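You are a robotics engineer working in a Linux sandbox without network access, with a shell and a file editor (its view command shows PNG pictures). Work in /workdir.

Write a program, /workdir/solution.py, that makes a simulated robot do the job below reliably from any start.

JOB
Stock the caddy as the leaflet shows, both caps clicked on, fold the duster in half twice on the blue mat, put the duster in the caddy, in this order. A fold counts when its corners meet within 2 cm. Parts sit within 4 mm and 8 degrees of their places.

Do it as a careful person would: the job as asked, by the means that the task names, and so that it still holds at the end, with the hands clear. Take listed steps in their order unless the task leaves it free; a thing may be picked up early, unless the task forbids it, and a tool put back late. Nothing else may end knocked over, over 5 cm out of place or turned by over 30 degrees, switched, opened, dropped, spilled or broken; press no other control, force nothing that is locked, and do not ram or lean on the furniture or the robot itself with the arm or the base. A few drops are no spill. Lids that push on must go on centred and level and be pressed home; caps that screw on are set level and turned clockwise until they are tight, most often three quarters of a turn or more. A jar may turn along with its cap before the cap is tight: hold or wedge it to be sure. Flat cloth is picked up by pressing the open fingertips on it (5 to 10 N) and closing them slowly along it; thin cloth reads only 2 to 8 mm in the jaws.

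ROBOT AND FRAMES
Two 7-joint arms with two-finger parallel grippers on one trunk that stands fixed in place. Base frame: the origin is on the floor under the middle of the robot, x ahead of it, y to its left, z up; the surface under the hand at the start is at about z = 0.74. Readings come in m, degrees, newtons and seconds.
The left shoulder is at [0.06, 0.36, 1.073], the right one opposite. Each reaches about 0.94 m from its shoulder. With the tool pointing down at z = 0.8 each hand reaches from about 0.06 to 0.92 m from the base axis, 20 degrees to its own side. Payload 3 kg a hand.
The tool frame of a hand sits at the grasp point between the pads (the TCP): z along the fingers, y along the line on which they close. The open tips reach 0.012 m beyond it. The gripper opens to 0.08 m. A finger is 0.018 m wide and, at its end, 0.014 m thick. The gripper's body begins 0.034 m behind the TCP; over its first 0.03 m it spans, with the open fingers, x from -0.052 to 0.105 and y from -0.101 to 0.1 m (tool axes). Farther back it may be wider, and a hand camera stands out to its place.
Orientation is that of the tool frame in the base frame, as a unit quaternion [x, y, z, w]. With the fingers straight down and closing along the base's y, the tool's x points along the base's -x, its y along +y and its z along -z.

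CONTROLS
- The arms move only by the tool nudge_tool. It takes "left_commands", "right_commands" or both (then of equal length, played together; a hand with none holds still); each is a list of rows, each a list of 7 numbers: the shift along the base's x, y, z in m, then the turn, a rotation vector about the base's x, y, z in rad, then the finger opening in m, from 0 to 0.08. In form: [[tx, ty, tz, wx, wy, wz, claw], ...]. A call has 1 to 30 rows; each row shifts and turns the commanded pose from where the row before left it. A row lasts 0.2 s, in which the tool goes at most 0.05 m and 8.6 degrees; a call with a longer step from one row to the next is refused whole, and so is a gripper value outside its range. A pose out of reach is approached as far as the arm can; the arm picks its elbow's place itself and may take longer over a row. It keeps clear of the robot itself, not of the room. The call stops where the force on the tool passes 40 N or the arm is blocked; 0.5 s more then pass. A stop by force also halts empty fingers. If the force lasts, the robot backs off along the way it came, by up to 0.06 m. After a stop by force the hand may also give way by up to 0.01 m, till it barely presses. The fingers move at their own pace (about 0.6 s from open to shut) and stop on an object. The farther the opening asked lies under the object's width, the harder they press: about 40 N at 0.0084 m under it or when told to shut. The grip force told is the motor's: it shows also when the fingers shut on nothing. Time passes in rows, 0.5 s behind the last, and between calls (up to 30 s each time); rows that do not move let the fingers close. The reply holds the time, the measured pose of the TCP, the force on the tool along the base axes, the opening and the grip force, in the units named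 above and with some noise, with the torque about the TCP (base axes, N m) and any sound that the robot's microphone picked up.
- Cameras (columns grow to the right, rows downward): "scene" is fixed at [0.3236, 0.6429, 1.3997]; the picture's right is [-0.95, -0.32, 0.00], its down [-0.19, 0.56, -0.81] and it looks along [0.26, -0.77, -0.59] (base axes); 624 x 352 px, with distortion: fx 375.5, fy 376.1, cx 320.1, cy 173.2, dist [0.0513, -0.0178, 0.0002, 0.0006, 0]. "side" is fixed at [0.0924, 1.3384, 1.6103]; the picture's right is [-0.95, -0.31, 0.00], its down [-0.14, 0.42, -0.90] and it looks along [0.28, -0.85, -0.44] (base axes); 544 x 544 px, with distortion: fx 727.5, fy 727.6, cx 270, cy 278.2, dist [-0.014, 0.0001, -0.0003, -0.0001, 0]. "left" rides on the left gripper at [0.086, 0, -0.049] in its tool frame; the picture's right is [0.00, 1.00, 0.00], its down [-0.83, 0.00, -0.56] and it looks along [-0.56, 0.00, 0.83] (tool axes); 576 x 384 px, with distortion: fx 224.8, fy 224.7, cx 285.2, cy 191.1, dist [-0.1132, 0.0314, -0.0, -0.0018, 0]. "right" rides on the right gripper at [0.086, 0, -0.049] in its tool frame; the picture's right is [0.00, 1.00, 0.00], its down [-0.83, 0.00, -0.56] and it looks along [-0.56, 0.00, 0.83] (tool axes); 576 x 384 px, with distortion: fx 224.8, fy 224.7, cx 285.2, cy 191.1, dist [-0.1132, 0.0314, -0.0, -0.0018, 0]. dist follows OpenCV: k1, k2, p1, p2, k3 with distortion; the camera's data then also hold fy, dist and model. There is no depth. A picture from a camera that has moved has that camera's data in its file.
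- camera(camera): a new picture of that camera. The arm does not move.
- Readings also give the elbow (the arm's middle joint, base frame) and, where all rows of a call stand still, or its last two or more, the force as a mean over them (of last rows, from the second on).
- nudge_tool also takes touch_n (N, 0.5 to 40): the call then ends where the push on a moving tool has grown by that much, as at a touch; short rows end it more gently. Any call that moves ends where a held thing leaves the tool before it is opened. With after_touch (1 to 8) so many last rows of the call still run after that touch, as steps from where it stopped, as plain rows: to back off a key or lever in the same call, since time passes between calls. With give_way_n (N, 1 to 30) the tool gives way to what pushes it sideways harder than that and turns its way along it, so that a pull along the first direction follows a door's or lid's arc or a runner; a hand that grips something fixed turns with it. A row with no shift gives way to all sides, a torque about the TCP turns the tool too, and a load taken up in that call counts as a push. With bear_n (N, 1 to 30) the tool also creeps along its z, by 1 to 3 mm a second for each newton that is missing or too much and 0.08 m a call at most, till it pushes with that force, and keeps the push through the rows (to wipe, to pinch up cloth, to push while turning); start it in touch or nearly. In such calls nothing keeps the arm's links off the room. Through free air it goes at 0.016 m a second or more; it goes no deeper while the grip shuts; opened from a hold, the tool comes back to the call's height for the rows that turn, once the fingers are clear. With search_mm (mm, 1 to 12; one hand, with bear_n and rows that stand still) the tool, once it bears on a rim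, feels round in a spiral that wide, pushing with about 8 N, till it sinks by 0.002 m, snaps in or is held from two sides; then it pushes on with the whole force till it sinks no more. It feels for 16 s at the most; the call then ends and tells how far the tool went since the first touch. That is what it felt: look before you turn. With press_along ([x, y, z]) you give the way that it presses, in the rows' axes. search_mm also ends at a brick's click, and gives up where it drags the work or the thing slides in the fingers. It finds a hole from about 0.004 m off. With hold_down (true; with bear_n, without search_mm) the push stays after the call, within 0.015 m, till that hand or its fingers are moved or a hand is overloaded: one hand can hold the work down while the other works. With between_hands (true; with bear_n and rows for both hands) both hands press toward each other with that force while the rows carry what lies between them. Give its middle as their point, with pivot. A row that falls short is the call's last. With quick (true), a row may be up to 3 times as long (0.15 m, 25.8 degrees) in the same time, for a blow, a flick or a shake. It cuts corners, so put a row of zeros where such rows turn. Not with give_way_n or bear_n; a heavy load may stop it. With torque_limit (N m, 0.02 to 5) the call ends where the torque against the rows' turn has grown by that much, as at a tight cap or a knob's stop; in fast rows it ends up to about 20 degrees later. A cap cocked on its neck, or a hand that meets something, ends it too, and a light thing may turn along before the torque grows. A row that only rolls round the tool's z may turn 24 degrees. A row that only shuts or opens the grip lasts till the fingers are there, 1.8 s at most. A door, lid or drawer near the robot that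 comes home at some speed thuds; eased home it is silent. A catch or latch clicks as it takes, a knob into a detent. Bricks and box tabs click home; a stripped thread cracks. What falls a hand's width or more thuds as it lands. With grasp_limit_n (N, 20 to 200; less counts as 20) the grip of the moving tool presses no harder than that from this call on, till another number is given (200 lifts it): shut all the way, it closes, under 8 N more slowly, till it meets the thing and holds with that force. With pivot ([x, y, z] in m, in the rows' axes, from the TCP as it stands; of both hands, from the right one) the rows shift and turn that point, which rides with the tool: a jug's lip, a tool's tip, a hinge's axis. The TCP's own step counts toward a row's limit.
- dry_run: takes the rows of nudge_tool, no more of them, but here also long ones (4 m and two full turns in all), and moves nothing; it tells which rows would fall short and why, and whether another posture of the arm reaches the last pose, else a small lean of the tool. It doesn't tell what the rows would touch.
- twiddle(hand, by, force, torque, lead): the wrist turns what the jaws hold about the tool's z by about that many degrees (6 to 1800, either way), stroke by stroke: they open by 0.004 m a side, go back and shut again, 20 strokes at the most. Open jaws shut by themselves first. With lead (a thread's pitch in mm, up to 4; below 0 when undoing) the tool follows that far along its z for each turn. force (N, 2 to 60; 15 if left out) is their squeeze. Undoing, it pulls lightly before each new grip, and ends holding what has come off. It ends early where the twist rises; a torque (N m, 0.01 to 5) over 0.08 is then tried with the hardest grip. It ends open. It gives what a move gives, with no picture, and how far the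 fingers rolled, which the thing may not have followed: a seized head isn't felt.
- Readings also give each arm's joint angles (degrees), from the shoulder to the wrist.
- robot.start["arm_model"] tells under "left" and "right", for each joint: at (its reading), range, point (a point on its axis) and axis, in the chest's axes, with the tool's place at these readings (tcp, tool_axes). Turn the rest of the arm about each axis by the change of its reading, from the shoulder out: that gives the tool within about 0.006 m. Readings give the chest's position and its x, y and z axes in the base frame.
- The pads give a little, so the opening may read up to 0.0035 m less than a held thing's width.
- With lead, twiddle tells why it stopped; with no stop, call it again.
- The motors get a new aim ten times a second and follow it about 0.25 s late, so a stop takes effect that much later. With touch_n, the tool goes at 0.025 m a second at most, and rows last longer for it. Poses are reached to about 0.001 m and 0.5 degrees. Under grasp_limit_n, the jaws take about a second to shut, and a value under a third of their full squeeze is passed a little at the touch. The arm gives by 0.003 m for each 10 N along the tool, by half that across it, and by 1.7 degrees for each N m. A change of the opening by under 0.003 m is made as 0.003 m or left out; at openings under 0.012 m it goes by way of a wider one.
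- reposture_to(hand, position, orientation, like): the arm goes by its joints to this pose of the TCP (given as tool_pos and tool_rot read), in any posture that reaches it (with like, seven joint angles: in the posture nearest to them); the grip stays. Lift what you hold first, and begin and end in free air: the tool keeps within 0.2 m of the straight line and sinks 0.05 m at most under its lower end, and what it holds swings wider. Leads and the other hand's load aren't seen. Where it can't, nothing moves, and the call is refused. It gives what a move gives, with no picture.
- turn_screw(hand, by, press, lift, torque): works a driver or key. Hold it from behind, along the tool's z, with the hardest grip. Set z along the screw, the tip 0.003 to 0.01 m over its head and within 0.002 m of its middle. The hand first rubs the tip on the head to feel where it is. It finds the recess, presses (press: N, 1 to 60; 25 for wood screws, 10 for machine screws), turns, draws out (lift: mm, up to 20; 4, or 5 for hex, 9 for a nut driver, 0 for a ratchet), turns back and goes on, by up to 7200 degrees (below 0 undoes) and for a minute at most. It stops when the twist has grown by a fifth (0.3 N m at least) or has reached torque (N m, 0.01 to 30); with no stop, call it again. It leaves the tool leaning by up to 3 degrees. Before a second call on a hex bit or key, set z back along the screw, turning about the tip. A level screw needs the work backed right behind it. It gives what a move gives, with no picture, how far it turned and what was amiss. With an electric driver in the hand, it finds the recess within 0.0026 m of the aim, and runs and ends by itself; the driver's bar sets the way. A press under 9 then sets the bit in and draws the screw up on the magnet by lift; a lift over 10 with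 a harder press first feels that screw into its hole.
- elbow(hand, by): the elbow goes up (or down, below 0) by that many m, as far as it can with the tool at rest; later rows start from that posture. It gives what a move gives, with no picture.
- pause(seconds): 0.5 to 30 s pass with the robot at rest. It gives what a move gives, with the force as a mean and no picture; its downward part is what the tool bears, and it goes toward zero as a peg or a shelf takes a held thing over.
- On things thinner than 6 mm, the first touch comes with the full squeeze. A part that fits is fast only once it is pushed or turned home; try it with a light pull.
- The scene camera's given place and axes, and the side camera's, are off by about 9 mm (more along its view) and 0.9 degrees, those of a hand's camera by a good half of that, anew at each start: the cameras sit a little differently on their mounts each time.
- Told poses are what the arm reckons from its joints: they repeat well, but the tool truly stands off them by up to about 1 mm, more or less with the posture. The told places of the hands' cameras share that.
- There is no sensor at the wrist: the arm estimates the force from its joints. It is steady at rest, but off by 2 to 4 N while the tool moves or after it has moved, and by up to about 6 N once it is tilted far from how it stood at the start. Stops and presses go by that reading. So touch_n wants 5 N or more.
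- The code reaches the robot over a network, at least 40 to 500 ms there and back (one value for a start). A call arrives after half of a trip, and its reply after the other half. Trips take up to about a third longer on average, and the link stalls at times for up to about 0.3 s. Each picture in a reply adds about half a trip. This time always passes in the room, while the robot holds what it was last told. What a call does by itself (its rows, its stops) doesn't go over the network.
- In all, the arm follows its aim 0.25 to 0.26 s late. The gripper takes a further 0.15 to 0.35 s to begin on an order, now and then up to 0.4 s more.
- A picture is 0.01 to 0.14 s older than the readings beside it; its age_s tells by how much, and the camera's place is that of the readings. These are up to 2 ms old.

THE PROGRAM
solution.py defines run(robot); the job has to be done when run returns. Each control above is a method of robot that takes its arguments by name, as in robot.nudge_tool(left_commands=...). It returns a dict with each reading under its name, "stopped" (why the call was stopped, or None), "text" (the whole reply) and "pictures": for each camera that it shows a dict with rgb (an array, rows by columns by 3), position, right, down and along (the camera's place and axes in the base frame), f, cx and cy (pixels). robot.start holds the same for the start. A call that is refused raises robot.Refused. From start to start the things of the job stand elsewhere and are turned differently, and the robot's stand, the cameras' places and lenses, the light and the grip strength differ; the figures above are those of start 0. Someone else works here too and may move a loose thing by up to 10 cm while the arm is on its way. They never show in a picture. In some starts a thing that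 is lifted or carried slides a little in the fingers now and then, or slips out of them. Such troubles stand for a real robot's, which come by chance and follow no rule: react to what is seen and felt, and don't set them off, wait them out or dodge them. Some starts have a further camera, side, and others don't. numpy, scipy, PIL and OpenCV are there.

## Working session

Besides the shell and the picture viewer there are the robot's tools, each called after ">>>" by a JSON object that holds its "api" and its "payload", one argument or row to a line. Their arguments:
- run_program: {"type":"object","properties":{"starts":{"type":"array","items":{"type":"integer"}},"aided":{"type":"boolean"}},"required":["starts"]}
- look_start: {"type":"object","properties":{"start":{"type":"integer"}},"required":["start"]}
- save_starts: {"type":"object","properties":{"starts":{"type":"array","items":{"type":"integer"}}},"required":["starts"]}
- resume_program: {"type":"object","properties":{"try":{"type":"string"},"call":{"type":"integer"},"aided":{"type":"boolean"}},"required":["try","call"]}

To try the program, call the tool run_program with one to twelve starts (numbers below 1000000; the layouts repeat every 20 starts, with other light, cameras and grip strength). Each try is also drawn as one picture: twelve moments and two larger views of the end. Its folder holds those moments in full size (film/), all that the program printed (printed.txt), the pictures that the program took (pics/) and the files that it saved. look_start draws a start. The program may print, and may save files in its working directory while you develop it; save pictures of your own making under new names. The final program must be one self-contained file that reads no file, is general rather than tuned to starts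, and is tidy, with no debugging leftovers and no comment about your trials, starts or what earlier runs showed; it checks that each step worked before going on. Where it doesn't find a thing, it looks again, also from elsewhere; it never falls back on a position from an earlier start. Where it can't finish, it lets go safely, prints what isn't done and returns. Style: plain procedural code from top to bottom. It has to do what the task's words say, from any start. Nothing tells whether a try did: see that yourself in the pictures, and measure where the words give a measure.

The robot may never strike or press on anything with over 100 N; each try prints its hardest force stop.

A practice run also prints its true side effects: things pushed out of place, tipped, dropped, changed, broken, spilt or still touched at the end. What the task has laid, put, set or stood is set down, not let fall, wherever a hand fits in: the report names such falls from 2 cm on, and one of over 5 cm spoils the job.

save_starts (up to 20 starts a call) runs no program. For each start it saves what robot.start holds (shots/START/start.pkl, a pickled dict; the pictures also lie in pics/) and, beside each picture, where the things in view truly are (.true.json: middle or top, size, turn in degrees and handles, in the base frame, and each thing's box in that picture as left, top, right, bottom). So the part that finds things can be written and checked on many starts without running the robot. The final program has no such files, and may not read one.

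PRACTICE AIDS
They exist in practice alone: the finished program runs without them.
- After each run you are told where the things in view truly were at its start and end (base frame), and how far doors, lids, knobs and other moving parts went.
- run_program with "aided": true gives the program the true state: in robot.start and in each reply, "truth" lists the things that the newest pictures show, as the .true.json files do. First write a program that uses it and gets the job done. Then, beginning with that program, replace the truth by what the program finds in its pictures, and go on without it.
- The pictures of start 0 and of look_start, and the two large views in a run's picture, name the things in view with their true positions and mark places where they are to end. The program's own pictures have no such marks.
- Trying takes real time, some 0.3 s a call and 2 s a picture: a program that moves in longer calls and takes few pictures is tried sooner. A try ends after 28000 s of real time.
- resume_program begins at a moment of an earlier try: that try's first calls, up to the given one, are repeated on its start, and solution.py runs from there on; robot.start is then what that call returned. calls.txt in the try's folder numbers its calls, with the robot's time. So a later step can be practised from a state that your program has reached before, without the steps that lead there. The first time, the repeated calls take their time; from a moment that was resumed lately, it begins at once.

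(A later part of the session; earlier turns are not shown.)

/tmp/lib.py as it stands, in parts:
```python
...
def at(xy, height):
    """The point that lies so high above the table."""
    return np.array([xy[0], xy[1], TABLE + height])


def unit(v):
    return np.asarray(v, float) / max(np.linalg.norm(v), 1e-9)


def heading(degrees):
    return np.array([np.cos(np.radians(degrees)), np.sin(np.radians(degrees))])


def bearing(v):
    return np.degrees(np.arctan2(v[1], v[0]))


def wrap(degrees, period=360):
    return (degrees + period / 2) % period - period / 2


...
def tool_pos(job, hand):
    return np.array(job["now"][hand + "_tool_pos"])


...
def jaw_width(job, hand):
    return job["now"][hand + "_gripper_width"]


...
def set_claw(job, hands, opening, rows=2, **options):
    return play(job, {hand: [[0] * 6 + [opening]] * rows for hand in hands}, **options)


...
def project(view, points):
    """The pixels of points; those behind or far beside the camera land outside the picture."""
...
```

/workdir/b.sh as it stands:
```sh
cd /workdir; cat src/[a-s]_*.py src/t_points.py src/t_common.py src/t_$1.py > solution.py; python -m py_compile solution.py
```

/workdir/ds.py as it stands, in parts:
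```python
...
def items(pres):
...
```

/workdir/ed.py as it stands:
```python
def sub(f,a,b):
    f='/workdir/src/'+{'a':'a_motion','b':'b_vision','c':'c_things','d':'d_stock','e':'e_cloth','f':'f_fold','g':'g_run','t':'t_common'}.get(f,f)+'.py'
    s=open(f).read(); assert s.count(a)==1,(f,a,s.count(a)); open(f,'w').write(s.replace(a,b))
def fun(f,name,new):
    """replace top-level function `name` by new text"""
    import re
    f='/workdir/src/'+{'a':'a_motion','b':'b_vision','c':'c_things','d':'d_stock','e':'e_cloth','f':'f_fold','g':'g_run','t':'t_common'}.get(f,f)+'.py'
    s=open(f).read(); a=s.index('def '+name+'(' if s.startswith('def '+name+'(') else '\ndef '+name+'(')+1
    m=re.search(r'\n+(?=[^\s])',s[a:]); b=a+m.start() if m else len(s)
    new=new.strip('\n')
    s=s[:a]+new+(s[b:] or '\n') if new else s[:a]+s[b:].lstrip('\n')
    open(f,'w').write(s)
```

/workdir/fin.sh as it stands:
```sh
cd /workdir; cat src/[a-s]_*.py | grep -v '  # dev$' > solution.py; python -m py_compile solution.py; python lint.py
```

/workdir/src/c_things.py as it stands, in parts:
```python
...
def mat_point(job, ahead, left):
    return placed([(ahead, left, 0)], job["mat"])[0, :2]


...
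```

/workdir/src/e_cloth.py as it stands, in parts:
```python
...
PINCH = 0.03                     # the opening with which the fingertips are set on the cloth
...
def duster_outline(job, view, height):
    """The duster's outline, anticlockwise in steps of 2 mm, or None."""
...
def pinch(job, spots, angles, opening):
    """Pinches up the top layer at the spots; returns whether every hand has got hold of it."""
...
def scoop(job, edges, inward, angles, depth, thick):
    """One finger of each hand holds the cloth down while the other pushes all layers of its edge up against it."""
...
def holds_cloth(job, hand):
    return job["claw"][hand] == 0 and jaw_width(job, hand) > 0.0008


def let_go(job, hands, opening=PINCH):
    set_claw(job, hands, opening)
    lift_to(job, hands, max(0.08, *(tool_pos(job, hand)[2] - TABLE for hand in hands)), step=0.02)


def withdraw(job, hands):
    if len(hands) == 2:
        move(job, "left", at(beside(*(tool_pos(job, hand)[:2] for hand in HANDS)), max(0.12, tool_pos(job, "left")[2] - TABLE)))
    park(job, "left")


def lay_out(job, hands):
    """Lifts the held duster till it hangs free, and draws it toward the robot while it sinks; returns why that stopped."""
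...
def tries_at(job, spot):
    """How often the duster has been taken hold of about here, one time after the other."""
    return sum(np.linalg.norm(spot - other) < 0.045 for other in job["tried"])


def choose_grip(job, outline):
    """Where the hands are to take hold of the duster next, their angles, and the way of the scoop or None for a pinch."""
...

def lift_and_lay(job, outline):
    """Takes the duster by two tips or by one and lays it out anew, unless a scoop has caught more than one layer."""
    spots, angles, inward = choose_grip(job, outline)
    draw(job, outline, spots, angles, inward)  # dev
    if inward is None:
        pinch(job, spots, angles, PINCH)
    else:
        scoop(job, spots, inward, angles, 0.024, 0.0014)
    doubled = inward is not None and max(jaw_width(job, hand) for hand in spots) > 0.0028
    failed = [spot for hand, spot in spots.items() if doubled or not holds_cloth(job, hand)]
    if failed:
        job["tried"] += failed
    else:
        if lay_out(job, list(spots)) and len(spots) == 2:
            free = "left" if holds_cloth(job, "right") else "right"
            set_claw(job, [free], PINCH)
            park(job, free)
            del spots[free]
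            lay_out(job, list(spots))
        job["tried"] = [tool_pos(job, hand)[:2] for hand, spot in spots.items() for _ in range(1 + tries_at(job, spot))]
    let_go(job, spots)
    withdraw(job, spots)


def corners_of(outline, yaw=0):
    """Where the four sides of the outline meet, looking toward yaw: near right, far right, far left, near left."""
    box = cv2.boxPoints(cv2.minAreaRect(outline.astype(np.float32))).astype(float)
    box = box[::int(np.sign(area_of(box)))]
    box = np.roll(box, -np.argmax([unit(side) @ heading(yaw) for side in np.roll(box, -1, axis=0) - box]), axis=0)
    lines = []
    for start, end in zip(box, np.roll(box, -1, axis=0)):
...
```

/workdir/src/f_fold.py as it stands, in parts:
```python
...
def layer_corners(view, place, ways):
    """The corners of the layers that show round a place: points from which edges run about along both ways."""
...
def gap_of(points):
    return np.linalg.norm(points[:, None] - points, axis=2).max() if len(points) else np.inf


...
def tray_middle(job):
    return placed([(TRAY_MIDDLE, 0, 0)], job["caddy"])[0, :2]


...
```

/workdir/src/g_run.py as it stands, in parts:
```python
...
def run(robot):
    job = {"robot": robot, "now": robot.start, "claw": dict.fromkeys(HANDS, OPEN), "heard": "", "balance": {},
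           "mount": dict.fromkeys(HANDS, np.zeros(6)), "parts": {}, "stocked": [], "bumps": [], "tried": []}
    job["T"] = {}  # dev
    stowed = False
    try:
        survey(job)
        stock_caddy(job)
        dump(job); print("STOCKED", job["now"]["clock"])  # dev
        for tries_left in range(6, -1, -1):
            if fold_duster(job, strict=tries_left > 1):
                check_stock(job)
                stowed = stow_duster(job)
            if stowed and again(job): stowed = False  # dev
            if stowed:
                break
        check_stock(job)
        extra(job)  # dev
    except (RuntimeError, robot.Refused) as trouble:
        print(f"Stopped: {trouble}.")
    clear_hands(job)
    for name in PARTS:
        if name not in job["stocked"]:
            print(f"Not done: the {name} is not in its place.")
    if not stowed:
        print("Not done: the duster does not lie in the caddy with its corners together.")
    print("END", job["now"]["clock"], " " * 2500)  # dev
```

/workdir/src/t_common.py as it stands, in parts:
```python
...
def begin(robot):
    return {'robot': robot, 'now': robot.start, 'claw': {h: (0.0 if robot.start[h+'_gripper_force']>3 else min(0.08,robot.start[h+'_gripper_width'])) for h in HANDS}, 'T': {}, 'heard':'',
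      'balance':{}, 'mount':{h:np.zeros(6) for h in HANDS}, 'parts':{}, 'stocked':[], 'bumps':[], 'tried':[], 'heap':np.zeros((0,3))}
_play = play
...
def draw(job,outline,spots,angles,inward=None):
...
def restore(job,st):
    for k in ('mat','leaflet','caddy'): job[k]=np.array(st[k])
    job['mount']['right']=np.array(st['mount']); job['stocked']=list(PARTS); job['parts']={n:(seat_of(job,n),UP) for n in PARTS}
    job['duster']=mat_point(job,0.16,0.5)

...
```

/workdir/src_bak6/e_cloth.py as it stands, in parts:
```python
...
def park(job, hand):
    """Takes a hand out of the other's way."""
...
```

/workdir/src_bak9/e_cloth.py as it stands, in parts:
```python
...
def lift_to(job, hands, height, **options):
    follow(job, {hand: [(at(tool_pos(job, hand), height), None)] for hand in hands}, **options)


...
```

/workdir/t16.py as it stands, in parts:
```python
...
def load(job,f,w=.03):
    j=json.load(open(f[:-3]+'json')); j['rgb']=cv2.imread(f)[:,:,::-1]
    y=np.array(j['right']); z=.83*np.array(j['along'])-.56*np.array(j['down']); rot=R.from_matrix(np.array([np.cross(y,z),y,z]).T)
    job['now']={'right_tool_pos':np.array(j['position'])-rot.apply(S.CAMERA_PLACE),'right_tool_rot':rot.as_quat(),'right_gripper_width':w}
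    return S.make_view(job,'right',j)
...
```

View /workdir/v/a.png

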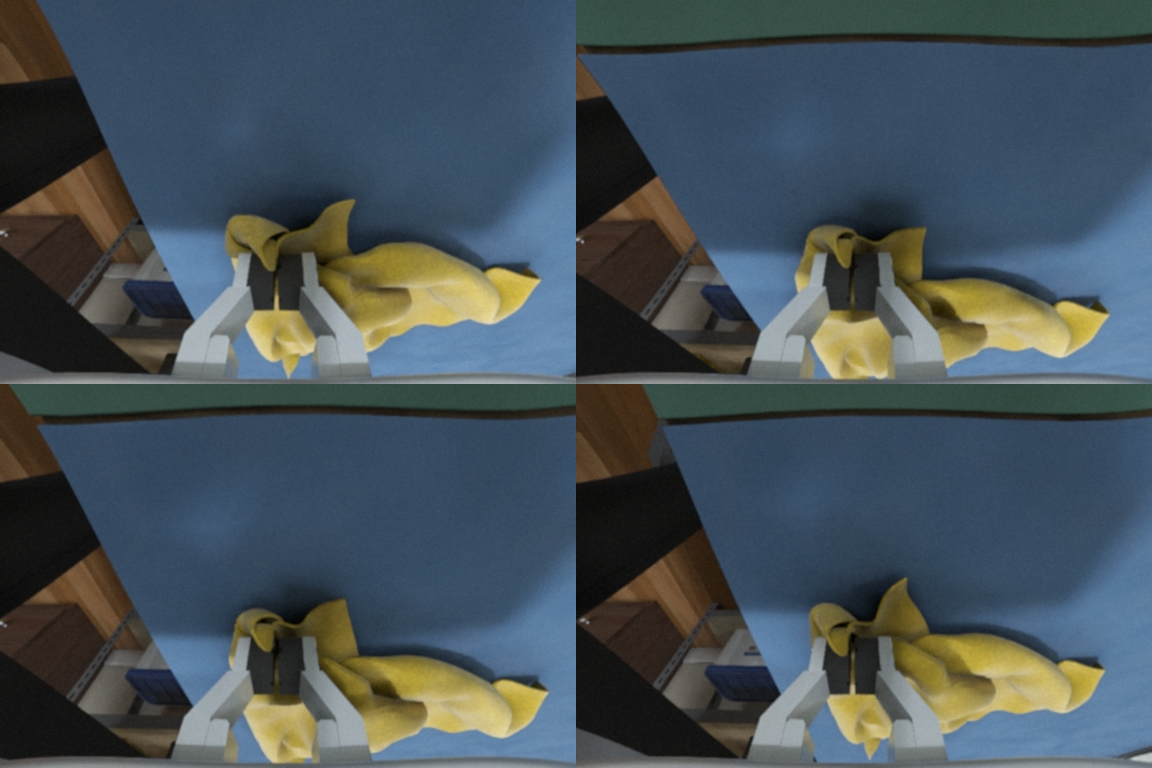

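```bash
cd /workdir && cp src_bak13/e_cloth.py src_bak13/f_fold.py src/ && cat > /tmp/e.py <<'EOF'
from ed import *
fun('e','lift_and_lay','''
def lift_and_lay(job, outline):
    """Takes the duster by two tips or by one and lays it out anew, unless a scoop has caught more than one layer."""
    spots, angles, inward = choose_grip(job, outline)
    draw(job, outline, spots, angles, inward)  # dev
    if inward is None:
        pinch(job, spots, angles, PINCH)
    else:
        scoop(job, spots, inward, angles, 0.024, 0.0014)
    doubled = inward is not None and max(jaw_width(job, hand) for hand in spots) > 0.0028
    failed = [spot for hand, spot in spots.items() if doubled or not holds_cloth(job, hand)]
    if failed:
        job["tried"] += failed
    else:
        stopped = lay_out(job, list(spots))
        if stopped and len(spots) == 2:
            free = "left" if holds_cloth(job, "right") else "right"
            set_claw(job, [free], PINCH)
            park(job, free)
            del spots[free]
            stopped = lay_out(job, list(spots))
        if stopped and all(holds_cloth(job, hand) for hand in spots):
            lift_to(job, spots, 0.06, step=0.005, touch_n=8)
        job["failed lifts"] = job["failed lifts"] + 1 if stopped else 0
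        job["tried"] = [tool_pos(job, hand)[:2] for hand, spot in spots.items() for _ in range(1 + tries_at(job, spot))]
    let_go(job, spots)
    withdraw(job, spots)
    if job["failed lifts"] > 4:
        raise RuntimeError("the duster cannot be lifted")
''')
sub('g','''"bumps": [], "tried": []}''','''"bumps": [], "tried": [], "failed lifts": 0}''')
sub('t',"'tried':[],","'tried':[], 'failed lifts':0,")
EOF
PYTHONPATH=. python /tmp/e.py; sh fin.sh; tail -30 runs/087_start510/calls.txt | tr '\n' ';'; ls runs/087_start510/pics/*.png | tail -8; cat t16.py; cat ov.py
```

```text
1921 lines, longest 143 , over 120: 70
263 615.2 s nudge_tool;264 616.6 s nudge_tool;265 618.0 s nudge_tool;266 624.7 s nudge_tool;267 631.3 s nudge_tool;268 633.4 s nudge_tool;269 634.8 s nudge_tool;270 636.5 s nudge_tool;271 643.2 s nudge_tool;272 646.4 s nudge_tool;273 648.5 s reposture_to;274 648.6 s camera;275 653.2 s nudge_tool;276 653.3 s camera;277 658.1 s nudge_tool;278 659.3 s reposture_to;279 660.7 s nudge_tool;280 662.7 s nudge_tool;281 663.7 s nudge_tool;282 665.4 s nudge_tool;283 666.6 s nudge_tool;284 671.1 s nudge_tool;285 671.2 s camera;286 675.4 s nudge_tool;287 675.6 s camera;288 682.5 s nudge_tool;289 685.6 s nudge_tool;290 685.7 s camera;291 687.4 s nudge_tool;292 688.6 s nudge_tool;runs/087_start510/pics/293_right.png
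runs/087_start510/pics/297_right.png
runs/087_start510/pics/301_right.png
runs/087_start510/pics/321_right.png
runs/087_start510/pics/323_right.png
runs/087_start510/pics/332_right.png
runs/087_start510/pics/334_right.png
runs/087_start510/pics/338_right.png
import glob,json,cv2,os,sys,numpy as np, solution as S
from scipy.spatial.transform import Rotation as R
def load(job,f,w=.03):
    j=json.load(open(f[:-3]+'json')); j['rgb']=cv2.imread(f)[:,:,::-1]
    y=np.array(j['right']); z=.83*np.array(j['along'])-.56*np.array(j['down']); rot=R.from_matrix(np.array([np.cross(y,z),y,z]).T)
    job['now']={'right_tool_pos':np.array(j['position'])-rot.apply(S.CAMERA_PLACE),'right_tool_rot':rot.as_quat(),'right_gripper_width':w}
    return S.make_view(job,'right',j)
if __name__=='__main__':
  fs=sorted(glob.glob('runs/086_start504/pics/*right.png'))
  job={'now':{},'balance':{},'mount':{'right':np.zeros(6)},'parts':{}}
  vs=[load(job,f,.08) for f in fs[:9]]
  val,share=S.calibrate(job,vs[5:9],np.array([.466,-.3856,0])); print(val.round(3),share)
  S.restore(job,dict(S.ST31,caddy=val[:3],mount=val[3:]))
  for f in fs[28:33]:
    v=load(job,f); print(f)
    for n in S.PARTS: S.is_seated(job,v,n)
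# ov.py run_start [size] [t0 t1]: overhead crops of the duster from a run's own pictures -> v/a.png
import sys,glob,os,json,cv2,numpy as np, solution as S
d=glob.glob('runs/'+sys.argv[1].replace('_','_start')+'*')[0]; N=int(sys.argv[2]) if len(sys.argv)>2 else 160
t0,t1=map(float,sys.argv[3:5]) if len(sys.argv)>4 else (0,1e9)
ts=[float(l.split()[1]) for l in open(d+'/calls.txt') if l.split()[-1]=='camera']
fs=sorted((f for f in glob.glob(d+'/pics/*.png') if not os.path.basename(f).startswith('000')),key=lambda f:int(os.path.basename(f).split('_')[0]))
ts=ts[len(ts)-len(fs):]; ims=[]
for t,f in zip(ts,fs):
    j=json.load(open(f[:-3]+'json'))
    if not t0<=t<=t1 or 'right' not in f or j['position'][2]<1.04 or j['along'][2]>-.97 or t<60: continue
    v={'place':np.array(j['position']),'axes':np.array([j['right'],j['down'],j['along']]),'lens':np.array([[j['f'],0,j['cx']],[0,j['fy'],j['cy']],[0,0,1]]),'dist':np.array(j['dist'])}
    c=v['place']; s=np.linspace(-.2,.2,N); X=np.stack(np.broadcast_arrays(c[0]-s[:,None],c[1]-s[None,:],.742),-1)
    im=cv2.remap(cv2.imread(f),S.project(v,X).astype(np.float32),None,cv2.INTER_CUBIC); im=np.clip(im*(225/np.percentile(im,98)),0,255).astype(np.uint8)
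    cv2.putText(im,'%d'%t,(2,12),0,.45,(255,255,255)); ims.append(im)
n=min(1440//N,len(ims))
while len(ims)%n: ims.append(ims[0]*0)
cv2.imwrite('v/a.png',np.vstack([np.hstack(ims[i:i+n]) for i in range(0,len(ims),n)]))
```

```bash
cd /workdir; cat > lc.py <<'EOF'
# lc.py run_start ... : the last close views (camera low) of each run, enlarged
import sys,glob,os,json,cv2,numpy as np
rows=[]
for a in sys.argv[1:]:
    d=glob.glob('runs/'+a.replace('_','_start')+'*')[0]
    fs=sorted((f for f in glob.glob(d+'/pics/*right.png')),key=lambda f:int(os.path.basename(f).split('_')[0]))
    ims=[]
    for f in fs[-14:]:
        j=json.load(open(f[:-3]+'json'))
        if j['position'][2]<0.87:
            im=cv2.imread(f); ims.append((f,j['position'],im))
    print(a,[(os.path.basename(f),np.round(p,3).tolist()) for f,p,_ in ims])
    ims=[im[0:260,130:450] for f,p,im in ims[-4:]]
    while len(ims)<4: ims.append(ims[0]*0)
    rows.append(np.hstack(ims))
cv2.imwrite('v/a.png',np.vstack(rows))
EOF
python lc.py 087_510 087_513 087_517 086_509
```

```text
087_510 [('293_right.png', [0.527, 0.206, 0.844]), ('323_right.png', [0.749, -0.253, 0.844]), ('332_right.png', [0.748, -0.253, 0.844])]
087_513 [('528_right.png', [0.527, 0.149, 0.844]), ('551_right.png', [0.544, -0.318, 0.845]), ('559_right.png', [0.544, -0.317, 0.844])]
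087_517 [('433_right.png', [0.481, 0.2, 0.844]), ('459_right.png', [0.465, -0.269, 0.843]), ('467_right.png', [0.467, -0.269, 0.844])]
086_509 [('300_right.png', [0.534, 0.158, 0.844]), ('328_right.png', [0.53, -0.326, 0.844]), ('336_right.png', [0.53, -0.325, 0.844])]
```

View /workdir/v/a.png

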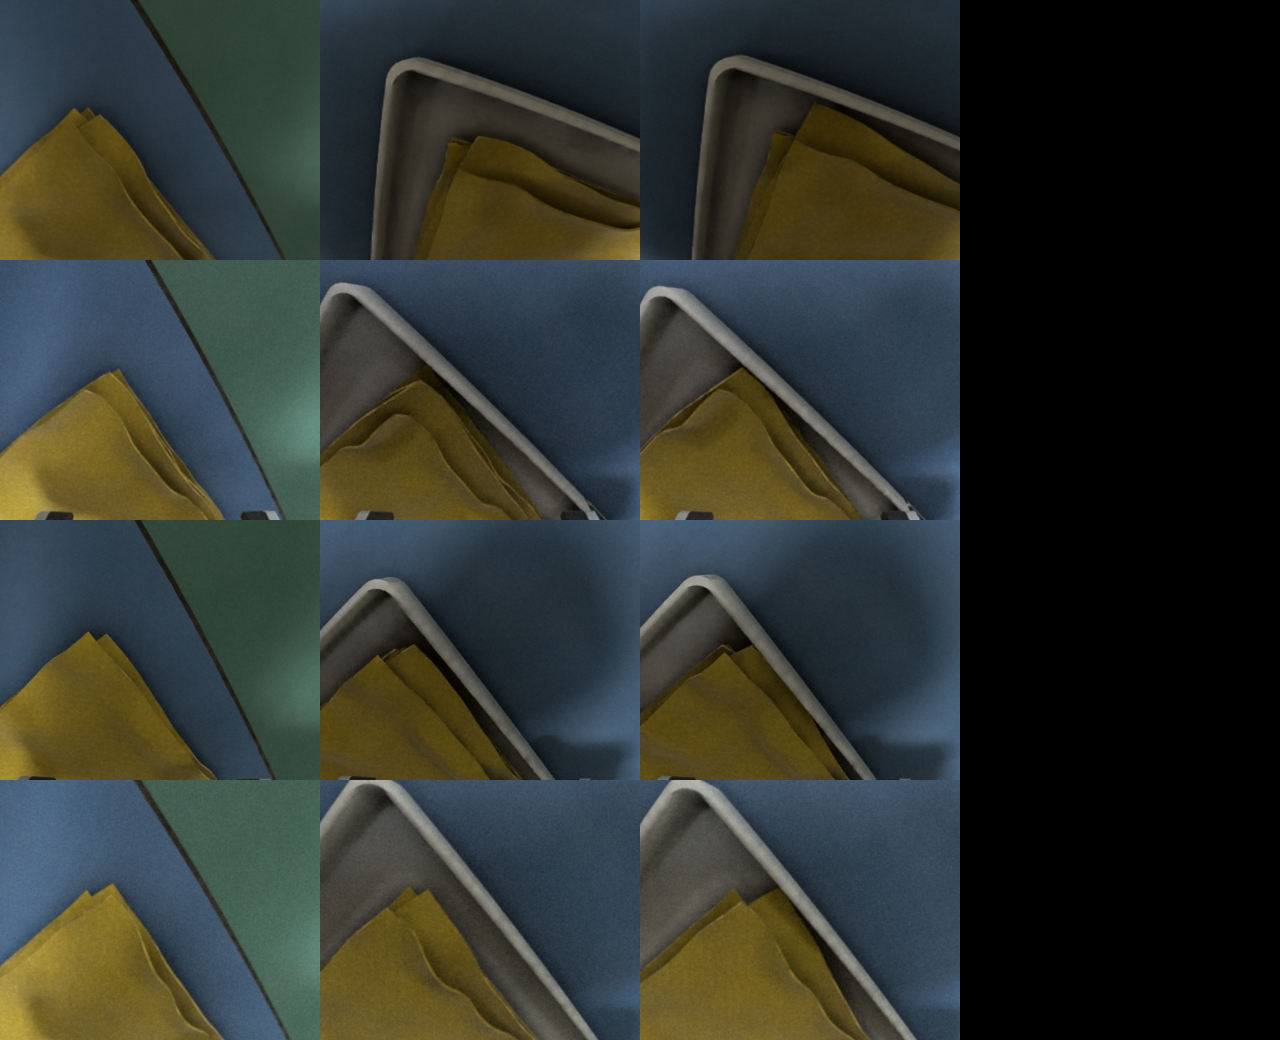

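```bash
cd /workdir && cat de2.py; cat st.py; ls runs/*/close*.npz | wc -l; grep -h -E "^GAP|slide|STOWED" runs/08[01]_*/printed.txt runs/079*/printed.txt runs/072*/printed.txt | tr '\n' ';' | sed 's/GAP 1 /\nGAP 1 /g' | sed 's/GAP [0-9]* /G /g; s/  */ /g'
```

```text
import sys,pickle,numpy as np,solution as S,de
from solution import *
from multiprocessing import Pool
def maps(view, place, ways):
    steps, inner, length = np.arange(-0.02, 0.07, 0.0004), np.s_[125:, 125:], 40
    points = place + np.c_[grid(steps, steps) @ ways, np.zeros(len(steps) ** 2)].reshape(len(steps), len(steps), 3)
    pixels = project(view, points)
    light = np.log(sample(view["smooth"], pixels)[..., :2].mean(axis=2) + 8)
    blueness = sample(view["tint"], pixels)[..., 1]
    cloth = blueness < 0.6 * np.median(blueness[inner])
    def slope(image, blur):
        return np.array([ndimage.gaussian_filter(image, blur, order) for order in ((1, 0), (0, 1))])
    def along_edge(turn, order):
        edge = np.tensordot(heading(turn + 90)[::order], rise, 1)
        return np.mean([np.roll(edge, -np.rint(k * heading(turn)[::order]).astype(int), (0, 1)) for k in range(2, length)], axis=0)
    rise = slope(light, 1) - slope(light, 4)
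    rise = np.where(ndimage.minimum_filter(cloth, 5), rise / (5.5 * np.median(np.abs(rise[0][inner])) + 1e-4), slope(6.0 * cloth, 1))
    rise /= np.maximum(np.linalg.norm(rise, axis=0), 1)
    first, second = (np.array([along_edge(order * turn, order) for turn in range(-52, 53, 4)],np.float16) for order in (1, -1))
    return first,second,points[...,:2].astype(np.float32),cloth
import os
def load(f):
    c='/tmp/m_'+f.replace('/','_')+'.pkl'
    if not os.path.exists(c):
        v,z=de.view(f); C=z['corners']; q=v['place']+(C-v['place'])*((S.TABLE+z['level']-v['place'][2])/(C[:,2]-v['place'][2]))[:,None]
        pickle.dump((*maps(v,S.at(z['c'],z['level']),z['ways']),C,q[:,:2]),open(c,'wb'))
    return pickle.load(open(c,'rb'))
turns=np.arange(-52,53,4)
def detect(first,second,points,cloth,W=52,w=0.,th=.62,old=-1,pen=0.,tol=13,cw=28,th2=0.):
    first=first.astype(np.float32); second=second.astype(np.float32); k=np.abs(turns)<=W
    cont=first[np.abs(turns)<=cw].max(0)
    f=np.array([(1-w)*a+w*np.roll(cont,-np.rint(40*heading(t)).astype(int),(0,1)) for a,t in zip(first,turns)])
    f=np.where((np.abs(turns)<=old)[:,None,None],np.maximum(f,first),f)
    r=(np.minimum(f[k],th2+ndimage.maximum_filter1d(second[k],tol,axis=0))-pen*((turns[k]/50)**2)[:,None,None]).max(0)
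    r=ndimage.gaussian_filter(r,1)[:-40,:-40]
    return points[:-40,:-40][(r==ndimage.maximum_filter(r,13))&(r>th)]
def one(f):
    a,b,p,cl,C,q=load(f); out=[]
    for v in sys.argv[1:]:
        P=detect(a,b,p,cl,**eval('dict('+v+')')); out.append(min(99,1000*gap_of(P)))
    return f,1000*gap_of(C[:,:2]),1000*gap_of(C),1000*gap_of(q),out
if __name__=='__main__':
    R=Pool(2).map(one,de.data()); nm=lambda f:f[6:].replace('start','').replace('/close0',':')[:-4]
    for k,a in enumerate(sys.argv[1:]):
        under=[f'{nm(f)}({e[k]:.0f}|{x:.0f}/{d:.0f})' for f,x,d,q,e in R if e[k]<=19 and d>21.5 and q-e[k]>5]; over=[f'{nm(f)}({e[k]:.0f}|{x:.0f}/{d:.0f})' for f,x,d,q,e in R if e[k]>19 and e[k]-q>5]
        print(a,'n',len(R),'within3',sum(abs(e[k]-q)<3 for f,x,d,q,e in R),'\n  under',len(under),' '.join(under),'\n  over',len(over),' '.join(over))
# st.py run_dir: STATE worked out from a run's own pictures
import glob,json,cv2,os,sys,numpy as np, solution as S
from t16 import load
d=sys.argv[1]
fs=sorted(glob.glob(d+'/pics/*right.png'),key=lambda f:int(os.path.basename(f).split('_')[0]))
job={'now':{},'balance':{},'mount':{'right':np.zeros(6)},'parts':{}}
vs=[load(job,f,.08) for f in fs[:9]]
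val,share=S.calibrate(job,vs[4:9],S.find_caddy(vs[4:9],(*(vs[6]['place'][:2]+(.086,0)),0),(.06,.06,180))[0])
vs=[S.mounted(v,val[3:]) for v in vs]; job['mat'],_=S.find_mat(vs); lf,_=S.find_leaflet(job,vs)
print({'mat':job['mat'].round(4).tolist(),'leaflet':lf.round(4).tolist(),'caddy':val[:3].round(4).tolist(),'mount':val[3:].round(3).tolist()})
278

G 22.8 xy 26 3d 31;G 40.2 xy 37 3d 40;G 0.0 xy 9 3d 15;G 24.4 xy 26 3d 26; slide [17. 6.];G 9.6 xy 12 3d 23;STOWED 2011.2;
G 7.4 xy 12 3d 12;G 19.1 xy 20 3d 20; slide [ 6. 16.];G 15.8 xy 16 3d 16; slide [ 5. 12.];G 4.1 xy 21 3d 21;STOWED 746.9;
G 12.8 xy 10 3d 17;G 20.8 xy 18 3d 20; slide [ 2. 18.];G 31.9 xy 14 3d 16;G 0.0 xy 21 3d 22;G 0.0 xy 22 3d 22;G 19.7 xy 22 3d 23; slide [-1. 17.];G 12.1 xy 14 3d 15;STOWED 1170.4;
G 0.0 xy 14 3d 14;G 4.8 xy 4 3d 6;STOWED 694.1;
G 8.6 xy 7 3d 14;G 15.9 xy 11 3d 16; slide [-5. 12.];G 39.6 xy 9 3d 20;G 6.0 xy 14 3d 21;G 0.0 xy 21 3d 26;STOWED 1554.6;
G 10.3 xy 13 3d 13;G 42.8 xy 47 3d 47;G 0.0 xy 9 3d 12;G 4.0 xy 7 3d 10;STOWED 1334.0;
G 0.0 xy 22 3d 23;G 0.0 xy 19 3d 25;STOWED 811.2;
G 5.7 xy 9 3d 10;G 15.7 xy 15 3d 16; slide [ 3. 12.];G 12.9 xy 12 3d 13;STOWED 568.0;
G 5.2 xy 9 3d 12;G 38.5 xy 37 3d 37; slide [ 30. -15.];G 29.4 xy 25 3d 25; slide [15. -5.];G 19.2 xy 14 3d 20;G 10.4 xy 12 3d 14;G 14.7 xy 17 3d 19;STOWED 1348.8;
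G 15.8 xy 15 3d 17;G 35.9 xy 37 3d 37; slide [15. 27.];G 19.3 xy 19 3d 21; slide [ 3. 12.];G 9.3 xy 13 3d 17;STOWED 740.2;
G 0.0 xy 16 3d 16;G 6.1 xy 11 3d 11;STOWED 690.3;
G 16.6 xy 19 3d 20;G 16.8 xy 17 3d 18; slide [ 6. 10.];G 23.2 xy 23 3d 23;G 0.0 xy 18 3d 18;G 28.4 xy 32 3d 33; slide [ 8. 21.];G 18.6 xy 19 3d 19; slide [-0. 12.];G 15.8 xy 13 3d 19; slide [-4. 9.];G 14.1 xy 11 3d 19;G 0.0 xy 15 3d 16;G 4.0 xy 15 3d 16;STOWED 2188.6;
G 21.9 xy 19 3d 24;G 40.6 xy 36 3d 38; slide [21. 29.];G 22.0 xy 19 3d 23; slide [ 8. 13.];G 21.7 xy 20 3d 23;G 11.1 xy 8 3d 11;G 18.0 xy 15 3d 16; slide [-1. 12.];G 17.1 xy 16 3d 16;STOWED 1660.4;
G 18.2 xy 14 3d 19;G 32.7 xy 25 3d 27; slide [ 3. 27.];G 21.6 xy 18 3d 19; slide [5. 9.];G 10.1 xy 19 3d 19;STOWED 1751.0;
G 14.9 xy 13 3d 15;G 20.4 xy 22 3d 24; slide [ 1. 18.];G 6.0 xy 11 3d 13;STOWED 556.7;
G 0.0 xy 14 3d 17;G 14.1 xy 18 3d 20;G 21.2 xy 18 3d 20; slide [12. 13.];G 7.9 xy 8 3d 15;STOWED 1286.0;
G 3.2 xy 16 3d 17;G 11.0 xy 10 3d 13;STOWED 612.0;
G 0.0 xy 11 3d 18;G 12.4 xy 12 3d 29;G 17.1 xy 19 3d 20;G 15.8 xy 24 3d 25; slide [ 6. 11.];G 15.5 xy 16 3d 18;STOWED 2339.9;
G 6.0 xy 33 3d 37;G 27.7 xy 31 3d 39; slide [-1. 18.];G 33.1 xy 26 3d 37;G 41.2 xy 20 3d 21;G 0.0 xy 28 3d 31;G 0.0 xy 28 3d 31;STOWED 2538.3;
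G 4.8 xy 9 3d 12;G 22.0 xy 19 3d 21; slide [18. -1.];G 18.6 xy 17 3d 18; slide [14. -9.];G 0.0 xy 13 3d 20;STOWED 745.5;
G 14.3 xy 13 3d 13;G 15.8 xy 15 3d 15; slide [ 6. 11.];G 16.1 xy 15 3d 15;STOWED 689.8;
G 18.1 xy 16 3d 16;G 17.4 xy 18 3d 18; slide [ 7. 13.];G 7.6 xy 12 3d 15;STOWED 687.4;
G 11.4 xy 13 3d 15;G 26.3 xy 24 3d 25; slide [-2. 18.];G 10.6 xy 13 3d 15;STOWED 753.8;
G 6.2 xy 11 3d 12;G 14.4 xy 12 3d 13; slide [10. -2.];G 10.0 xy 9 3d 9;STOWED 722.5;
G 15.1 xy 12 3d 16;G 49.8 xy 43 3d 45; slide [ 5. 17.];G 25.2 xy 24 3d 26; slide [ 5. 17.];G 15.8 xy 11 3d 17; slide [ 1. 12.];G 10.9 xy 12 3d 16;STOWED 648.1;
G 24.4 xy 14 3d 20;G 23.2 xy 14 3d 21;G 9.1 xy 7 3d 11;G 19.5 xy 18 3d 19; slide [ 9. 16.];G 13.3 xy 13 3d 16; slide [7. 9.];G 8.1 xy 11 3d 11;STOWED 1227.2;
G 8.5 xy 14 3d 14;G 0.0 xy 8 3d 8;STOWED 790.3;
G 19.2 xy 52 3d 52;G 37.7 xy 30 3d 38; slide [10. 15.];G 10.7 xy 16 3d 25;STOWED 626.3;
G 14.3 xy 11 3d 14;G 15.0 xy 15 3d 18; slide [-2. 12.];G 4.8 xy 6 3d 11;STOWED 686.0;
G 13.3 xy 13 3d 13;G 15.1 xy 15 3d 15; slide [ 5. 12.];G 9.8 xy 10 3d 12;STOWED 684.3;
G 14.8 xy 14 3d 16;G 20.2 xy 24 3d 24; slide [ 7. 16.];G 15.3 xy 14 3d 14; slide [ 4. 13.];G 12.4 xy 17 3d 17; slide [2. 7.];G 6.3 xy 17 3d 17;STOWED 786.7;
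G 25.7 xy 17 3d 20;G 26.8 xy 18 3d 21;G 22.7 xy 32 3d 32;G 23.7 xy 34 3d 34;G 18.9 xy 13 3d 21;G 31.7 xy 22 3d 27; slide [ 3. 18.];G 16.4 xy 14 3d 20; slide [-1. 14.];G 4.7 xy 16 3d 22;STOWED 2673.1;
G 7.2 xy 16 3d 16;G 16.4 xy 14 3d 15; slide [ 8. 13.];G 6.4 xy 12 3d 12;STOWED 1035.8;
G 0.0 xy 32 3d 33;G 13.5 xy 28 3d 32; slide [ 4. 10.];G 14.4 xy 26 3d 34;STOWED 794.2;
G 0.0 xy 33 3d 34;G 38.9 xy 32 3d 34; slide [ 5. 12.];G 8.7 xy 25 3d 30;STOWED 565.2;
G 4.8 xy 18 3d 18;G 4.4 xy 5 3d 8;STOWED 790.0;
```

```bash
cd /workdir && sh b.sh all; cat de.py; cat > dd.py <<'EOF'
# dd.py run_start ... : detector on the last close views of final runs
import sys,glob,os,json,cv2,numpy as np, solution as S
from t16 import load
from multiprocessing import Pool
def one(a):
    d=glob.glob('runs/'+a.replace('_','_start')+'*')[0]
    fs=sorted((f for f in glob.glob(d+'/pics/*right.png')),key=lambda f:int(os.path.basename(f).split('_')[0]))
    job={'now':{},'balance':{},'mount':{'right':np.zeros(6)},'parts':{}}
    c='v/st'+a.split('_')[1]
    if not os.path.exists(c): os.system(f'python st.py {d} | tail -1 > {c}')
    S.restore(job,eval(open(c).read())); ims=[]; txt=a
    for f in fs[-7:]:
        v=load(job,f,.08)
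        if v['place'][2]>1.04 and v['axes'][2,2]<-.97:
            o=S.duster_outline(job,v,S.FLOOR+.002)
        elif v['place'][2]<.87 and v['place'][1]<-.1:
            way=S.heading(job['caddy'][2]+90); way=way*np.sign(way@(S.tray_middle(job)-S.mat_point(job,.35,.4)))
            C=S.corners_of(o,S.wrap(S.bearing(way)+90)); ways=np.array([S.unit(C[2]-C[3]),S.unit(C[0]-C[3])])
            P=S.layer_corners(v,S.at(C[3],S.FLOOR+.006),ways)
            txt+=f'  {1000*S.gap_of(P):.1f} {((P-C[3])@ways.T*1000).round().tolist()}'
            im=cv2.imread(f); px=S.project(v,np.c_[P,np.full(len(P),S.TABLE+S.FLOOR+.006)]); c0=S.project(v,S.at(C[3]+.01*ways.sum(0),.01)).astype(int)-60
            im=cv2.resize(im[c0[1]:c0[1]+120,c0[0]:c0[0]+120],None,fx=3,fy=3,interpolation=cv2.INTER_CUBIC); im=np.clip(im*1.6,0,255).astype(np.uint8)
            for p in px: cv2.circle(im,tuple(int(x) for x in (p-c0+.5)*3),3,(0,0,255),-1)
            ims.append(im)
    print(txt); return ([ims[0]*0]+ims)[-2:]
if __name__=='__main__':
    R=Pool(2).map(one,sys.argv[1:]); cv2.imwrite('v/a.png',np.hstack([np.vstack(r) for r in R]))
EOF
python dd.py 087_510 087_513 087_517 086_509
```

```text
# de.py 'a=>b' ... : detector statistics over all close views with truth
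import sys,glob,pickle,os,inspect,numpy as np,solution as S
def data():
    out=[]
    for f in sorted(glob.glob('runs/0[7-9]*/close*.npz')):
        z=np.load(f)
        if 'ways' not in z or not len(z['corners']) or not z['corners'].any(): continue
        out.append(f)
    return out
def view(f):
    z=np.load(f); K=z['lens']; A=z['axes']
    job={'now':{'right_tool_pos':np.array([9,9,9.]),'right_tool_rot':[0,1,0,0],'right_gripper_width':.08},'balance':{'right':(z['balance'][:2],z['balance'][2])},'mount':{'right':np.zeros(6)}}
    p={'rgb':z['rgb'],'position':z['place'],'right':A[0],'down':A[1],'along':A[2],'f':K[0,0],'fy':K[1,1],'cx':K[0,2],'cy':K[1,2],'dist':z['dist']}
    return S.make_view(job,'right',p),z
if __name__=='__main__':
    src=inspect.getsource(S.layer_corners); funs=[]
    for a in sys.argv[1:]:
        s=src
        for r in filter(None,a.split(';;')):
            x,y=r.split('=>'); assert x in s,x; s=s.replace(x,y)
        g=dict(S.__dict__); exec(s,g); funs.append(g['layer_corners'])
    R=[]
    for f in data():
        v,z=view(f); C=z['corners']; G=C[:,None]-C
        R.append((f,1000*np.linalg.norm(G[...,:2],axis=2).max(),1000*np.linalg.norm(G,axis=2).max(),[min(99,1000*S.gap_of(fn(v,S.at(z['c'],z['level']),z['ways']))) for fn in funs]))
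    pickle.dump(R,open('v/de.pkl','wb'))
    nm=lambda f:f[5:].replace('start','').replace('/close',':')[:-4]
    for k,a in enumerate(sys.argv[1:]):
        fa=[f'{nm(f)}({e[k]:.0f}|{x:.0f})' for f,x,d,e in R if e[k]<=19 and x>20.5]; fr=[f'{nm(f)}({e[k]:.0f}|{x:.0f}/{d:.0f})' for f,x,d,e in R if e[k]>23 and x<=19]
        print(a,'\n n',len(R),'good',sum(x<=19 for f,x,d,e in R),'FA',len(fa),' '.join(fa),'\n FR',len(fr),' '.join(fr))
087_510  18.0 [[1.0, 10.0], [4.0, 20.0], [10.0, 22.0], [11.0, 4.0]]  18.9 [[2.0, 6.0], [10.0, 8.0], [11.0, -10.0]]
087_517  18.2 [[1.0, 20.0], [6.0, 2.0]]  8.9 [[5.0, 1.0], [8.0, 9.0]]
```

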